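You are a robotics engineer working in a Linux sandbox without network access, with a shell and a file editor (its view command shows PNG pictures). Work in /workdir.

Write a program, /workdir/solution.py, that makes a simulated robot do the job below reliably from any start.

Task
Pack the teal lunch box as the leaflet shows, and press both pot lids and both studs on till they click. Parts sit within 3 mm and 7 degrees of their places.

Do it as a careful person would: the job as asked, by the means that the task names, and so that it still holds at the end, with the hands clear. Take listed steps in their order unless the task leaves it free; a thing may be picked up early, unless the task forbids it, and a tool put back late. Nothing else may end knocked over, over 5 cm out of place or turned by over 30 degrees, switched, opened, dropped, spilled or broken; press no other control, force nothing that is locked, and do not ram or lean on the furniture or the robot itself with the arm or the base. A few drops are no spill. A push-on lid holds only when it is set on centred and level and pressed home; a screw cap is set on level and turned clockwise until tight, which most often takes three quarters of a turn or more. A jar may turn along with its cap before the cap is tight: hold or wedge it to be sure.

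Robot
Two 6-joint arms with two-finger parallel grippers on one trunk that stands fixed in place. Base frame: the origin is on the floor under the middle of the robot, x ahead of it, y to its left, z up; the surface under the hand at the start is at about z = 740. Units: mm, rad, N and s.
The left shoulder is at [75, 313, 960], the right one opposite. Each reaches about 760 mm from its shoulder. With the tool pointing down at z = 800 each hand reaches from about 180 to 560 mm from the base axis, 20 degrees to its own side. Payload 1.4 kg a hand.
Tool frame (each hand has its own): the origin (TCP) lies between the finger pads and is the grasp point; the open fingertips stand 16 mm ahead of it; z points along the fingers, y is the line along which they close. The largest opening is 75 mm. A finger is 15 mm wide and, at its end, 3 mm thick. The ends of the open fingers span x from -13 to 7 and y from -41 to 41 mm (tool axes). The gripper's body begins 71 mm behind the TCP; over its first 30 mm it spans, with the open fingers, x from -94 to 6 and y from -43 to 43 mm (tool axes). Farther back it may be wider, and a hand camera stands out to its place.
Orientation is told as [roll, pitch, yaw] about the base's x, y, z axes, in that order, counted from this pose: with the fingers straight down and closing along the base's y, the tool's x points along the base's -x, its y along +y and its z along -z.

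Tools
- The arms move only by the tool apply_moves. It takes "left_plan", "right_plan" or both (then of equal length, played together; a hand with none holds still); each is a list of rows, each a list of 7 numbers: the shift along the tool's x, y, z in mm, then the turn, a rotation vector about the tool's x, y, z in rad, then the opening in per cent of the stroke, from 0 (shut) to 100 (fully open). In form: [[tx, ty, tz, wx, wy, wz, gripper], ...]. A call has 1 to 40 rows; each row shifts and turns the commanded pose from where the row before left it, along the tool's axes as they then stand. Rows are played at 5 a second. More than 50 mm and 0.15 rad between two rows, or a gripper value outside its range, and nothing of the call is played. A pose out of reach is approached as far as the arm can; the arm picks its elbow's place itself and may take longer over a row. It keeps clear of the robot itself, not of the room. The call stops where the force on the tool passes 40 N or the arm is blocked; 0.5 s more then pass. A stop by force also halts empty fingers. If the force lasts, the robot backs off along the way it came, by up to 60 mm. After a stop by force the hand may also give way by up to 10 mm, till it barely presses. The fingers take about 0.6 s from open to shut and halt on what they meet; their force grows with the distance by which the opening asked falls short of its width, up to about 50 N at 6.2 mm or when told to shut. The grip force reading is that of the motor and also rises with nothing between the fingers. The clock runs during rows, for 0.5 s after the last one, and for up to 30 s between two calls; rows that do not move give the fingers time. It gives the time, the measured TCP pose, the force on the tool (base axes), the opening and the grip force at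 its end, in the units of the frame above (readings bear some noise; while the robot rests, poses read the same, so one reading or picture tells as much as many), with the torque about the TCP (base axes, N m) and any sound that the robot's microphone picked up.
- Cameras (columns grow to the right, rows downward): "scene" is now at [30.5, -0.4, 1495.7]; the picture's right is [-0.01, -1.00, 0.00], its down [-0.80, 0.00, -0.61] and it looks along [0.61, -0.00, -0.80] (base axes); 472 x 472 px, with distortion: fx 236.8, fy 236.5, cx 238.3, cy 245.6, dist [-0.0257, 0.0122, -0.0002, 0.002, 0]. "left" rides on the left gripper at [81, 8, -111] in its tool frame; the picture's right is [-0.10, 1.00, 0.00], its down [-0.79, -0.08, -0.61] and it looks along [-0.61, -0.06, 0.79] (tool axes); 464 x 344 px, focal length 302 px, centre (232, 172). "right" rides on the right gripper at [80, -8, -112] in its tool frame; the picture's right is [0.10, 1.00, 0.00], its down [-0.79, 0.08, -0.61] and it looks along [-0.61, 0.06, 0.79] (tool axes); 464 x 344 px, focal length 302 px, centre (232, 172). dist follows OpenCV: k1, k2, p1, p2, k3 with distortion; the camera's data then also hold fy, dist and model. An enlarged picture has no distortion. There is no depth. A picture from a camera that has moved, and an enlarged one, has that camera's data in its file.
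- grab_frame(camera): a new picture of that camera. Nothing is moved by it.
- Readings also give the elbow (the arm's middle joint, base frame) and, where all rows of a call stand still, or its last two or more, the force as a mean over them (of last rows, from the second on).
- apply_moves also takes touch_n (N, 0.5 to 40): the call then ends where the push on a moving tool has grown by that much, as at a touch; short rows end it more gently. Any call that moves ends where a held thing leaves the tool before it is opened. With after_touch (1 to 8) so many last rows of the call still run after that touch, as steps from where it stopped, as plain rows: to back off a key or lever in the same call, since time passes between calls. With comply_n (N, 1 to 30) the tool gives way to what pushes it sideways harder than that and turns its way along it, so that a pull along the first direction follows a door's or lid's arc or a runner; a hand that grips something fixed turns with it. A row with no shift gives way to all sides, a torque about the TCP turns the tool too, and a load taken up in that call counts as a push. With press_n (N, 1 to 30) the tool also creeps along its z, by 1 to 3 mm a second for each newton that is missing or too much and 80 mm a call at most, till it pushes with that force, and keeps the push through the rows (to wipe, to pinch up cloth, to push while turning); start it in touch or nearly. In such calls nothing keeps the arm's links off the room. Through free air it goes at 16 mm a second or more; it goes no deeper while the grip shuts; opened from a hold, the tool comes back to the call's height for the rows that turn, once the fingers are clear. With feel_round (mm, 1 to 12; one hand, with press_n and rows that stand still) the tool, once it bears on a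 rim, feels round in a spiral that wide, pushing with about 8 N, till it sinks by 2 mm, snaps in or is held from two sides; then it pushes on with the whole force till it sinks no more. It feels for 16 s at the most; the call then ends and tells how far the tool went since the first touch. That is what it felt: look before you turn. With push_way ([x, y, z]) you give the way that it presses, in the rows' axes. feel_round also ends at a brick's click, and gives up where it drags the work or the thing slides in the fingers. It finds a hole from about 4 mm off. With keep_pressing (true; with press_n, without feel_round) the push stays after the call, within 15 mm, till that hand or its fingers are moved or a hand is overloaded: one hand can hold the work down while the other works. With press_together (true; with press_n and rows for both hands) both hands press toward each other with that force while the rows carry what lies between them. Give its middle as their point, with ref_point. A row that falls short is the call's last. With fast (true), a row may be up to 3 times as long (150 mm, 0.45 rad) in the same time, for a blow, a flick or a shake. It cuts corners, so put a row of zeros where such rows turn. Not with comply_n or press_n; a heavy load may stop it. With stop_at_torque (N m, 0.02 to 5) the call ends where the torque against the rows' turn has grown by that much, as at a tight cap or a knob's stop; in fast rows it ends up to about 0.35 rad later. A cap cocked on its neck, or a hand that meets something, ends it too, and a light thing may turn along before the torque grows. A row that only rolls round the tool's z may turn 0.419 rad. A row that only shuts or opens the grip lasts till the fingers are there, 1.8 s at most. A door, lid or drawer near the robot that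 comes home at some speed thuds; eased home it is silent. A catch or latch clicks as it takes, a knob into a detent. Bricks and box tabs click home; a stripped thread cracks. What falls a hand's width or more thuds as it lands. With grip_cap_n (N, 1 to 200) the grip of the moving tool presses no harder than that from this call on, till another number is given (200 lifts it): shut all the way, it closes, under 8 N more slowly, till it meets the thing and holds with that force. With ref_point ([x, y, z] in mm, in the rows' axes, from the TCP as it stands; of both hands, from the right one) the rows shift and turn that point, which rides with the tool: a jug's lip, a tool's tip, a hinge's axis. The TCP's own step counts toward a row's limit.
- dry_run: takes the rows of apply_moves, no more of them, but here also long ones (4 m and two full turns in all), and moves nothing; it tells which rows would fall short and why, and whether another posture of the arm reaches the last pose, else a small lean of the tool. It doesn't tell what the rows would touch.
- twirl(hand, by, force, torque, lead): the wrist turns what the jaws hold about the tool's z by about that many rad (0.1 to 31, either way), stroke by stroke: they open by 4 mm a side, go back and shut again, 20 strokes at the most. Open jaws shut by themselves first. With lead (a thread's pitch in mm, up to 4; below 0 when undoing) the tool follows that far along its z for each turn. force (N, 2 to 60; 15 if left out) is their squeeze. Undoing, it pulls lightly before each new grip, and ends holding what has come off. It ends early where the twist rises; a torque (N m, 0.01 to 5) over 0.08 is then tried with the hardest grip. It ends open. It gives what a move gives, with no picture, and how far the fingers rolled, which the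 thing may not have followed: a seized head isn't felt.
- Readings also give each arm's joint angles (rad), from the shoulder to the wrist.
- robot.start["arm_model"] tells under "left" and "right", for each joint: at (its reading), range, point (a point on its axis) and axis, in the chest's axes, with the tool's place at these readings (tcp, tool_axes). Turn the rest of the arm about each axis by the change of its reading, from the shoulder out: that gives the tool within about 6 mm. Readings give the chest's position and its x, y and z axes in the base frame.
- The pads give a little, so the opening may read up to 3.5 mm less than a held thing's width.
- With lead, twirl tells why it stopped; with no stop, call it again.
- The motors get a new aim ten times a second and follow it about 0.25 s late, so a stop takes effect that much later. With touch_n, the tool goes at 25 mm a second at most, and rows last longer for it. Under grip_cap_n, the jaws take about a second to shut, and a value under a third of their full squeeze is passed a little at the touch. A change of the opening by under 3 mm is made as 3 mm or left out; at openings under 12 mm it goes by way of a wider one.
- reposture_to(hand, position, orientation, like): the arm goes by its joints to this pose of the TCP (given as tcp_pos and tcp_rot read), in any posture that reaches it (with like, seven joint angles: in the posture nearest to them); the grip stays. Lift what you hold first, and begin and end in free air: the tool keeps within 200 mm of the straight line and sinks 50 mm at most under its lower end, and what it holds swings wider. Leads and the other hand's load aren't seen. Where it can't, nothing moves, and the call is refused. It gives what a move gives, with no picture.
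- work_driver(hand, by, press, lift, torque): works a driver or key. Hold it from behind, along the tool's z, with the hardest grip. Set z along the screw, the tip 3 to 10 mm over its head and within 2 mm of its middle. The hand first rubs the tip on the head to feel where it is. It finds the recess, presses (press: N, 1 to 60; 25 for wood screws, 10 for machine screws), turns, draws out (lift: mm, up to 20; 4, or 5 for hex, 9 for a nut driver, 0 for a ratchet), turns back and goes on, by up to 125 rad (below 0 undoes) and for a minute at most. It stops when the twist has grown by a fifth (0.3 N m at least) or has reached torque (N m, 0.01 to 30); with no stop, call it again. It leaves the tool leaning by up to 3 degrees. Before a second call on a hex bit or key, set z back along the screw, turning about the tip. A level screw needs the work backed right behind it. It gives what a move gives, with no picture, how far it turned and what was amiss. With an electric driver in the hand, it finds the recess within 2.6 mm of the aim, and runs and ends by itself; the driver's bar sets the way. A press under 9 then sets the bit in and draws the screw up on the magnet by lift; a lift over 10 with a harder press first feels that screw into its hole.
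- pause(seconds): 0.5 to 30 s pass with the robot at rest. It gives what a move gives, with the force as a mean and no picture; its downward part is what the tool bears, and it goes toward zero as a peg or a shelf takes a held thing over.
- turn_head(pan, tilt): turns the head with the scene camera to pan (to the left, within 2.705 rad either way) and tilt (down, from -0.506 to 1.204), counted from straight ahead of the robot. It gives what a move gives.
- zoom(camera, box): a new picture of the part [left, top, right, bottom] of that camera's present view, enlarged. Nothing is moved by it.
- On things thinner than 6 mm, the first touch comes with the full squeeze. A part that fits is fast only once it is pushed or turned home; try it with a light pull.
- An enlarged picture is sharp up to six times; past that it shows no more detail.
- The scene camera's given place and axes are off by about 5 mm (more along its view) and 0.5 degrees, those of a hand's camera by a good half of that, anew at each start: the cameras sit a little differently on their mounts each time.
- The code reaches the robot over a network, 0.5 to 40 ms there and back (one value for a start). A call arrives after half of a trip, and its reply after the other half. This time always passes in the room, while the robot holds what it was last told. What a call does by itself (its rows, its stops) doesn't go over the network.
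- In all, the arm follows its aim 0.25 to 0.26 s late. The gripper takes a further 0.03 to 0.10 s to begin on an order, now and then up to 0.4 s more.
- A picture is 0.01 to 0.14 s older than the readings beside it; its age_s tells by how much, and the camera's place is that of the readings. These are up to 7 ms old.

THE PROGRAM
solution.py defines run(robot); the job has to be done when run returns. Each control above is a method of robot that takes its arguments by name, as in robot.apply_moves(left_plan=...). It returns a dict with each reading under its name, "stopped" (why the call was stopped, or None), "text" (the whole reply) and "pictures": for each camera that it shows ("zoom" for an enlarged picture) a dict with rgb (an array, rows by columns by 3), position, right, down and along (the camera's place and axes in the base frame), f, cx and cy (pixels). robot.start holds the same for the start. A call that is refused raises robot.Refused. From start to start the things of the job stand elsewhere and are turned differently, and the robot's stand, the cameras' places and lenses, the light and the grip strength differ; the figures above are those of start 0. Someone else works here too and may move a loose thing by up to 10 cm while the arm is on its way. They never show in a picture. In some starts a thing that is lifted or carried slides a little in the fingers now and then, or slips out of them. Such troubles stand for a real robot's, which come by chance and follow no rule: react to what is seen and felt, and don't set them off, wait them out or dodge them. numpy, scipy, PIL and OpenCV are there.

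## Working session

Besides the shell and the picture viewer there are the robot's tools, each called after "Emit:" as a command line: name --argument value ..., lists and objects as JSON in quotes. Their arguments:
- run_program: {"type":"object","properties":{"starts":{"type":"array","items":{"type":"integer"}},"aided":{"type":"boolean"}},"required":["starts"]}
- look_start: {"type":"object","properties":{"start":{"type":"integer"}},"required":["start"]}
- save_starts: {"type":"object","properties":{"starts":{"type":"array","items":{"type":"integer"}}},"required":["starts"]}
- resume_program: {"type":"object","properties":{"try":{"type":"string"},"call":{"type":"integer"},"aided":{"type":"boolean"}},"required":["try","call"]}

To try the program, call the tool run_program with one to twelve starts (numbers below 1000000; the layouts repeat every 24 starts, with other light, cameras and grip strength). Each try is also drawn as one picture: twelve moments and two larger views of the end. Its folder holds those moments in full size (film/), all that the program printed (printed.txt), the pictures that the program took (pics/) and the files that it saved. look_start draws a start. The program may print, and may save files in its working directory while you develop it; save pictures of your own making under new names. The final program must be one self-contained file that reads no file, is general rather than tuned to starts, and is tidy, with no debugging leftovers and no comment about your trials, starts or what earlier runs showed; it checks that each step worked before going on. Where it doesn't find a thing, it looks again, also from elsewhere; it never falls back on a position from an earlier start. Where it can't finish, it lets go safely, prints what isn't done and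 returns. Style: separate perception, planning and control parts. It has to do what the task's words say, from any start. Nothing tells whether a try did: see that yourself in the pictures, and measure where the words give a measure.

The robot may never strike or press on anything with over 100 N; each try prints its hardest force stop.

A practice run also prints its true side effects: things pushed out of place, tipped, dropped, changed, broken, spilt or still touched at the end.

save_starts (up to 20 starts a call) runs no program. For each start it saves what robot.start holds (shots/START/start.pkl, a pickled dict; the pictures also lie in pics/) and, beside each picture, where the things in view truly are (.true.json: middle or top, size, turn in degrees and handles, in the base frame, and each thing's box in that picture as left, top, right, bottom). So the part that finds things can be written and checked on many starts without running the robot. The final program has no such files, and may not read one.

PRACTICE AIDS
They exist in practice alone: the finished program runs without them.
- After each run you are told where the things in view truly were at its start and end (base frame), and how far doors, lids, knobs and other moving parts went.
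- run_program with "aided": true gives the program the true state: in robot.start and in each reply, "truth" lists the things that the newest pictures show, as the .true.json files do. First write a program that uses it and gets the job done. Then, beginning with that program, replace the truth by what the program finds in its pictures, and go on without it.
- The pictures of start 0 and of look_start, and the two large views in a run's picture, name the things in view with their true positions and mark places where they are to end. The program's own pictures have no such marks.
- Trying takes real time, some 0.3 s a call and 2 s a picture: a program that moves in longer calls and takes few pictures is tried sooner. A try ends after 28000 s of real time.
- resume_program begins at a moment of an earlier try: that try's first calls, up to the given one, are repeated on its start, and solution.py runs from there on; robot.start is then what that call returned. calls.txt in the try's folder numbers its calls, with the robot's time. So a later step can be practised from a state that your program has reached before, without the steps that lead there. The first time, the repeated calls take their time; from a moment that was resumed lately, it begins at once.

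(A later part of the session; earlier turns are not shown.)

View /workdir/tmp/a.png

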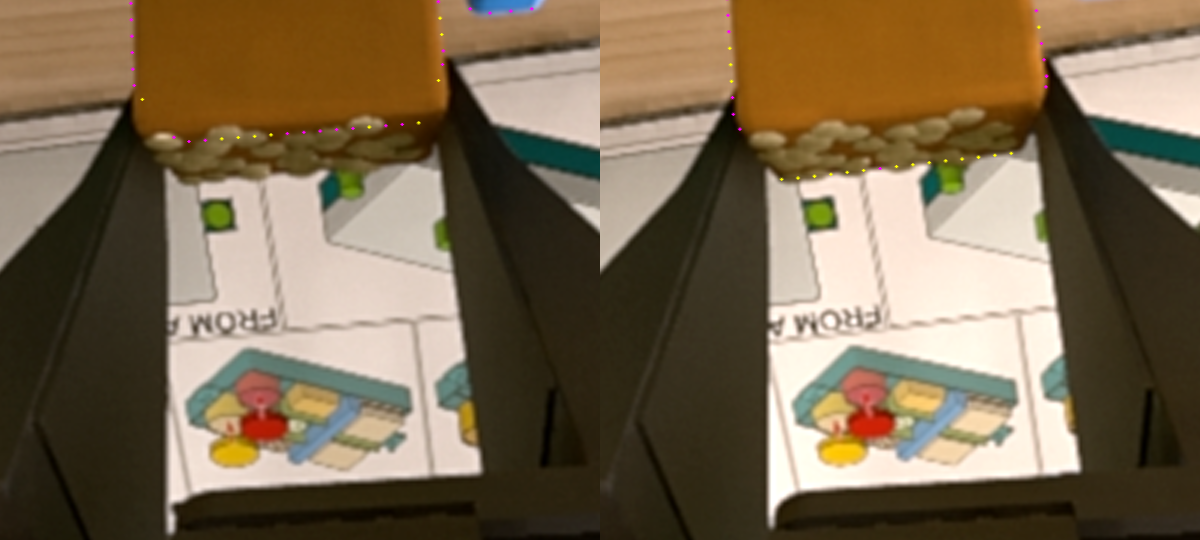

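```bash
cd /workdir; ls; ls src; wc -c src/*.py
```

```text
build.py
dev
mont.py
pics
runs
shots
solution.py
src
start0
tmp
truth.py
_head.py
a_geom.py
b_kin.py
c_parts.py
d_vision.py
e_world.py
f_eyes.py
g_plan.py
h_arm.py
i_job.py
   411 src/_head.py
  4881 src/a_geom.py
  3681 src/b_kin.py
 13734 src/c_parts.py
 21031 src/d_vision.py
 27467 src/e_world.py
  9970 src/f_eyes.py
 26347 src/g_plan.py
  6839 src/h_arm.py
 20257 src/i_job.py
134618 total
```

```bash
cd /workdir; cat src/i_job.py
```

```text
# ----------------------------------------------------------------------------------------------
# Control: the job, step by step
# ----------------------------------------------------------------------------------------------

class Job:
    ATTEMPTS = 12  # for any one step
    ASIDES = np.array([(0, 0, 0), (0.7, 0.9, 0), (-0.7, -0.9, 0), (-0.9, 0.6, 0.6), (0.9, -0.6, -0.6),
                       (0, 1.8, 0), (0, -1.8, 0)])  # mm along a load's x and y, and degrees about the upright

    def __init__(self, robot):
        self.robot, self.world = robot, World()
        self.arms = {hand: Arm(robot, hand) for hand in HANDS}
        self.eyes = Eyes(robot, self.world)
        self.planner = Planner(self.world, {hand: arm.mount for hand, arm in self.arms.items()})
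        self.done = {}  # seat: the thing that is in it
        self.leeway = dict.fromkeys(LEAFLET, 1.8)  # mm, for a part that nothing guides; it grows with each try

    def do(self):
        """Tells whether all seats were filled; either way the hands end empty and clear."""
        finished = (self.persist(self.prepare) and all(self.persist(self.fill, seat) for seat in CONTENTS)
                    and self.persist(self.review) and all(self.persist(self.fill, seat) for seat in LEAFLET))
        self.persist(self.retire)
        return finished

    def persist(self, step, *arguments):
        """Repeat a step till it tells that it has worked."""
        troubled = False
        for _ in range(self.ATTEMPTS):
            try:
                if troubled:
                    self.recover()
                troubled = False
                if step(*arguments):
                    return True
            except Exception as trouble:  # whatever went wrong, the hands must still be got clear
                print(f"Trying again: {trouble}")
                troubled = True
        return False

    def recover(self):
        """Get both hands clear of all things, and empty unless they are seen to hold their load; then look anew."""
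        for arm in self.arms.values():
            if arm.load is None and not arm.opening:
                arm.open(arm.width + 10)
            self.rise(arm)
            if arm.load is not None and (arm.dropped or arm.width < min(3.0, arm.load.width - 4)):
                arm.load.lose(arm.pose)
                arm.load = None
            if arm.load is not None and arm.load not in self.eyes.look(arm):
                self.put_aside(arm)
        self.survey()

    def retire(self):
        for arm in self.arms.values():
            if arm.load is not None:
                self.put_aside(arm)
        self.clear()
        return True

    # Getting about

    def travel(self, arm, goal):
        """Bring the hand above a pose, clear of all things."""
        if arm.load is None:
            arm.opening = STROKE
        arm.move(*self.planner.route(arm.hand, arm.pose, goal, arm.load), rest=1)

    def rise(self, arm):
        arm.move(self.planner.route(arm.hand, arm.pose, arm.pose, arm.load)[0], stride=18)

    def clear(self, but=None):
        for arm in self.arms.values():
            if arm is not but and gap(arm.pose, arm.park)[0] > 60:
                self.travel(arm, arm.park)

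    def use(self, hand):
        self.clear(but=self.arms[hand])
        return self.arms[hand]

    def use_nearer(self, point):
        return self.use("left" if point[1] > 0 else "right")

    # Looking

    def prepare(self):
        """Find the things, and learn the arms' errors from the box. Tells whether that stood still meanwhile."""
        box = self.world.box
        self.world.forget()
        for arm in self.arms.values():
            arm.mount.forget()
        self.eyes.face_table()
        self.survey()
        before = box.pose
        if before is None or not all(self.calibrate(self.use(hand)) for hand in reversed(HANDS)):
            return False
        self.survey()
        if box.pose is None or np.any(np.array(gap(box.pose, before)) > (6.0, 3.0)):
            return False
        for roll in (0.8, -0.8, 0.0):
            self.scout(self.world.things)
            if all([self.confirm(thing, roll) for thing in self.world.known() if thing not in self.world.fixtures]):
                break
            self.survey()
        return True

    def calibrate(self, arm):
        """Tells whether the hand has seen the box from several sides."""
        views = (self.regard(arm, self.world.box.pose[:3, 3], 250, roll, gauge=True) for roll in (0.0, 1.2, -1.2))
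        return sum(self.world.box in seen for seen in views) >= 2

    def survey(self):
        self.clear()
        self.eyes.survey()

    def regard(self, arm, point, distance, roll=0.0, across=(0, 0, 0), gauge=False):
        """Look at a point with a hand's camera. Gives the known things that are seen."""
        viewpoint = self.planner.viewpoint(arm.hand, point, distance, roll, across)
        if viewpoint is None:
            return set()
        self.travel(arm, viewpoint)
        return self.eyes.look(arm, gauge)

    def confirm(self, thing, roll):
        """Look closely at a thing, if its place is in doubt. Tells whether that place stands."""
        point = thing.pose[:3, 3]
        if thing.doubtful:
            self.regard(self.use_nearer(point), point, 260, roll)
        if not (thing.doubtful and thing in self.eyes.fits and self.eyes.fits[thing].count > 25):
            return True
        thing.refute()
        Search(self.world, self.eyes.last).find([thing])
        self.eyes.missed.discard(thing)
        return False

    def scout(self, things):
        """Search the table with the hands' cameras while any of the things is lost."""
        spots = [thing.spot for thing in things if thing.pose is None and thing.spot is not None]
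        for point in spots + self.planner.lookouts():
            if any(thing.pose is None for thing in things):
                self.regard(self.use_nearer(point), point, 280)
                Search(self.world, self.eyes.last).find(self.world.lost())

    def find(self, thing, hints):
        """Look for a thing that the last picture did not bear out: in that picture, then from elsewhere."""
        thing.lose(hints[0].pose)
        Search(self.world, self.eyes.last, hints=hints).find([thing])
        if thing.pose is None:
            self.regard(self.use_nearer(thing.spot), thing.spot, 260)
            Search(self.world, self.eyes.last, hints=hints).find([thing])
        if thing.pose is not None:
            self.eyes.missed.discard(thing)

    def review(self):
        """Look at the loose food once more, and count it as not yet packed till it is found to sit right."""
        for seat in [seat for seat in self.done if not seat.entry]:
            self.world.unpack(self.done.pop(seat))
            self.allow(seat)
        self.clear()
        self.eyes.inspect(self.world.box)
        for thing in [thing for thing, fit in self.eyes.fits.items() if thing.kind.soft and fit.quality < 0.35]:
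            self.find(thing, [Guess(thing.pose, LYING_LEVEL, 0.15)])
        return True

    def watch(self, arm, *things):
        """Look, and make sure that the load and those things are seen, and that nothing has gone from its place."""
        seen = self.eyes.look(arm)
        self.eyes.missed |= set(things) - seen - self.eyes.unclear
        if arm.load not in seen:
            raise Trouble(f"the {arm.load} is not seen in the fingers")
        if self.eyes.missed:
            raise Trouble(f"the {next(iter(self.eyes.missed))} is not where it was")

    # Filling a seat

    def goal(self, seat):
        if self.world.box.pose is None:
            raise Trouble("the lunch box is not found")
        return self.world.box.pose @ (seat.pose if seat.base is None else self.done[seat.base].packed @ seat.pose)

    def fill(self, seat):
        """Bring a part one leg nearer to a seat. Tells whether one is in it."""
        if not self.filled(seat):
            self.carry(seat)
        return self.filled(seat)

    def filled(self, seat):
        for thing in self.world.loose(seat.kind):
            if seat not in self.done and (thing.clicked if seat.snap else self.sits(thing, seat)):
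                thing.pose = thing.pose if self.sits(thing, seat) else self.goal(seat)
                self.world.pack(thing)
                self.done[seat], self.eyes.unclear, self.planner.failures = thing, set(), []
        return seat in self.done

    def sits(self, thing, seat):
        if thing.pose is None:
            return False
        distance, angle = gap(thing.pose, thing.kind.likest(self.goal(seat), thing.pose))
        return distance < (3.0 if seat.entry else self.leeway[seat]) and angle < 5.0

    def allow(self, seat):
        self.leeway[seat] = min(self.leeway[seat] + 0.2, 2.8)

    def carry(self, seat):
        arm, direct = next((arm for arm in self.arms.values() if arm.load is not None), None), True
        if arm is None:
            thing, leg = self.choose(seat)
            if (leg is None or (leg.swing and self.planner.failures)) and self.tow(thing):
                return
            if leg is None:
                self.allow(seat)
                self.confirm(thing, 0.8)
                raise Trouble(f"the {thing} cannot be taken where it lies")
            arm, direct = self.use(leg.hand), leg.direct and not (seat.snap and abs(leg.skew) > 8)
            if not self.take(arm, thing, leg):
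                return
        turned = self.planner.put_down(arm.hand, arm.load, self.goal(seat)) if direct else None
        if turned is None or not self.put_in(arm, seat, turned):
            spot, handover = self.planner.change_of_grip(arm.hand, arm.load, self.goal(seat))
            if handover is None:
                self.set_down(arm, spot)
            else:
                self.hand_over(arm, handover)

    def choose(self, seat):
        """The part that is best taken for a seat, and how."""
        free = self.world.loose(seat.kind)
        free = [thing for thing in free if thing.handled] or free  # one that has fallen may lie in the way
        if self.eyes.missed or any(thing.pose is None for thing in free):
            self.survey()
        if all(thing.pose is None for thing in free):
            self.scout(free[:1])
        legs = [(thing, self.planner.first_leg(thing, self.goal(seat))) for thing in free if thing.pose is not None]
        if not legs:
            for thing in free:
                thing.refuted = ()
            raise Trouble(f"no {seat} is found")
        return min(legs, key=lambda item: np.inf if item[1] is None else item[1].cost)

    def tow(self, thing):
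        """Draw a flat thing nearer, with the shut fingers on its top. Tells whether there was a way to."""
        for looked in (False, True):
            hand, poses = self.planner.towing(thing)
            if len(poses) < 3:
                return False
            self.travel(arm := self.use(hand), poses[0])
            if not looked:
                self.eyes.look(arm)
        arm.open(0.0)
        arm.settle(raised(poses[0], 10), 2.0)
        arm.move([raised(poses[0], -6)], stride=4, free=False)
        arm.move(raised(poses, -6), stride=8, free=False)
        arm.move([raised(poses[-1], 40)], stride=12)
        self.rise(arm)
        thing.handled = True
        thing.lose(poses[-1])
        self.survey()
        self.planner.failures = []
        return True

    def take(self, arm, thing, leg):
        """Pick a thing up; but not if, from near by, it lies otherwise than was planned for."""
        planned = thing.pose
        self.travel(arm, leg.tool(planned))
        if thing not in self.eyes.look(arm) | self.eyes.unclear:
            self.planner.failures.append(leg.tool(planned))
            spot = thing.spot
            self.find(thing, [Guess(planned, LYING_LEVEL, 0.15)])
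            if thing.pose is None or gap(thing.pose, planned)[0] > 30:
                thing.refuted, thing.spot = (*thing.refuted, planned[:3, 3]), thing.spot if spot is None else spot
            elif max(gap(thing.pose, thing.kind.likest(planned, thing.pose))) < 6:
                self.eyes.unclear.add(thing)
            return False
        if self.eyes.missed or max(gap(thing.pose, planned)) > 10 or self.eyes.reconsider(thing):
            return False
        target = leg.tool(thing.pose)
        arm.opening = self.planner.opening(target, leg.width + leg.spare, thing, least=6)
        self.planner.failures.append(target)  # till it has worked
        thing.handled = True
        arm.settle(within_reach(arm.mount, raised(target, arm.height(target) - 8)), 2.0)
        self.seize(arm, thing, leg)
        up = (arm.pose @ thing.grip @ inverse(thing.pose))[:3, 2]
        arm.move([shift(*12 * up) @ arm.pose], stride=6)
        self.rise(arm)
        self.planner.failures.pop()
        self.watch(arm)
        return True

    def seize(self, arm, thing, leg):
        """From just short of a thing, bring the fingers about it and shut them."""
        target = leg.tool(thing.pose)
        arm.move([target], stride=12)
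        arm.settle(target, 1.5)
        if apply(thing.pose, thing.kind.corners)[:, 2].max() < self.world.ground(thing.pose[:3, 3]) + 6:
            arm.move([raised(target, -5)], stride=3, free=False)  # a plate lies so low that the tips must touch down
        lag = nudged(np.eye(4), difference(inverse(target) @ arm.pose, np.eye(4)) * (1, 0, 1, 0, 1, 0))
        arm.shut(thing.kind.squeeze)
        swing = leg.swing * np.clip((arm.width + 1.5 - leg.width) / (leg.spare + 1e-6), 0, 1)  # as much as is left
        grip = inverse(askew(thing.pose @ leg.grasp, 0, swing) @ lag) @ thing.pose
        if leg.skew:
            arm.move([tipped(thing, arm.pose, grip)], stride=4, free=False)
        if not leg.width - (15 if thing.kind.soft else 5.5) < arm.width < leg.width + 3 + leg.spare:
            if thing.doubtful:
                thing.refute()
            raise Trouble(f"the fingers did not close on the {thing}")
        aslant = thing.kind is DIVIDER or slant(thing.pose) > 2 or leg.spare > 0
        thing.grip, thing.spread, thing.width, arm.load = grip, HELD + TURNED * aslant, leg.width, thing
        thing.refuted, thing.doubtful = (), False

    def hand_over(self, giver, leg):
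        """Pass the load to the other hand, in the air."""
        thing, taker = giver.load, self.arms[leg.hand]
        self.travel(giver, leg.offer)
        self.watch(giver)
        grip, taken_from = thing.grip, thing.pose
        self.travel(taker, giver.pose @ grip @ leg.grasp @ shift(0, 0, -BACK_OFF))
        thing.pose, thing.spread, thing.grip = giver.pose @ grip, OFFERED, None
        try:
            for distance in (55, 25):
                taker.settle(thing.pose @ leg.grasp @ shift(0, 0, -distance), 2.0)
                if thing not in self.eyes.look(taker, partner=giver):
                    raise Trouble(f"the {thing} is not seen by the hand that is to take it")
            taker.open(leg.width + PASSING + 2)
            self.seize(taker, thing, leg)
        finally:
            keeper, other = (giver, taker) if taker.load is None else (taker, giver)
            if keeper is giver:
                thing.grip, thing.spread = grip, HELD + TURNED
                self.planner.failed_handovers += 1
            thing.pose, other.load = taken_from, None
            other.open(max(other.opening, other.width + PASSING))
            other.move([other.pose @ shift(0, 0, -BACK_OFF)], stride=12)
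        self.clear(but=taker)
        self.watch(taker)

    def put_aside(self, arm):
        self.set_down(arm, self.planner.change_of_grip(arm.hand, arm.load, arm.load.pose)[0])

    def set_down(self, arm, spot):
        """Put the load on a free spot of the table; with none that suits it, as it comes."""
        spot = None if spot is None else self.planner.put_down(arm.hand, arm.load, spot)
        spot = self.planner.anyhow(arm.load) if spot is None else spot
        self.travel(arm, spot @ inverse(arm.load.grip))
        self.eyes.look(arm)
        target = spot @ inverse(arm.load.grip)
        arm.settle(raised(target, 8), 2.0)
        arm.move([raised(target, 0.5)], stride=4, free=False)
        self.let_go(arm, spot[2, 3])

    def put_in(self, arm, seat, turned):
        """Bring the load into its seat and let it go. Tells whether it went in."""
        thing, above = arm.load, seat.entry + 5 if seat.entry else 36

        def target(height=0.0):
            return raised(thing.kind.likest(self.goal(seat), turned) @ inverse(thing.grip), height)

        self.travel(arm, turned @ inverse(thing.grip))
        self.watch(arm, self.world.box)
        arm.settle(target(arm.height(target()) - 6), 2.0)
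        for scatter in (1.0, 1.5, 2.0):
            arm.move([target(above)], stride=12)
            self.watch(arm)
            arm.settle(target(above), 1.5)
            if self.insert(arm, target, seat, scatter) if seat.entry else self.place(arm, target):
                thing.clicked = seat.snap > 0 and arm.press(target())
                self.allow(seat)
                self.let_go(arm, self.goal(seat)[2, 3])
                return True
            thing.spread = HELD + TURNED
        self.planner.failures.append(target())
        self.rise(arm)
        return False

    def insert(self, arm, target, seat, scatter):
        """Lower a close-fitting load till it bears; where it lands on an edge, look and try a little aside."""
        thing, entry = arm.load, seat.entry - seat.snap

        def aside(x, y, yaw):
            middle = target(seat.snap) @ thing.grip
            return nudged(middle, np.r_[middle[:3, :2] @ (x, y), 0, 0, np.radians(yaw)]) @ inverse(thing.grip)

        for count, offset in enumerate(self.ASIDES * (scatter, scatter, 1)):
            level = arm.height(target(seat.snap))
            if level < entry - 9:  # jammed part way in
                break
            if count:
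                arm.hop(raised(aside(*offset), level + 4))
                thing.spread = thing.spread + TURNED
                self.watch(arm)
                if arm.miss(raised(aside(*offset), level), 0.0) > 1.1:
                    arm.hop(raised(aside(*offset), level + 4))
            if arm.lower(aside(*offset), level, entry):
                return thing.kind is not DIVIDER or self.in_groove(arm, target)
        return False

    def in_groove(self, arm, target):
        """Tells whether a held divider is in its groove, as it also goes down beside that."""
        arm.load.spread = arm.load.spread + TURNED
        self.eyes.look(arm)
        return arm.miss(target(), 0.0) < 3.0

    def place(self, arm, target):
        """Lower a load with room about it to its target, by sight. Tells whether it is down."""
        arm.move([target(1.5)], stride=8, free=False)
        if arm.height(target()) > 6.5:
            return False
        for tolerance in (0.8, 0.9, 1.0, 1.2, 1.5):
            self.eyes.look(arm, grip=False)
            if arm.miss(target(1.5), 0.2) < tolerance:
                break
            arm.hop(target(1.5), free=arm.height(target()) > 1.0)
        return True

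    def let_go(self, arm, level):
        """Open the fingers, rise, and see how the thing lies; its origin should be at that level."""
        thing = arm.load
        left_at = arm.pose @ thing.grip
        resting = raised(levelled(left_at), level - left_at[2, 3])
        thing.pose, thing.spread, thing.grip, arm.load = resting, LET_GO, None, None
        arm.open(self.planner.opening(arm.pose, thing.width, thing, least=4))
        self.rise(arm)
        if thing.kind is ICE_PACK:  # end on, as the head sees it, a raised end does not show
            seen = thing in self.regard(arm, resting[:3, 3], 230, across=resting[:3, 0])
        else:
            self.clear()
            seen = thing in self.eyes.inspect(thing)
        if not (thing.clicked or seen and (thing.kind.soft or self.eyes.fits[thing].quality > 0.68)):
            self.find(thing, [Guess(resting, LYING_LEVEL, 0.15), Guess(left_at, LYING_ANYHOW, 0.05)])


def run(robot):
    job = Job(robot)
    if not job.do():
        print("Not done:", ", ".join(str(seat) for seat in LEAFLET if seat not in job.done))
```

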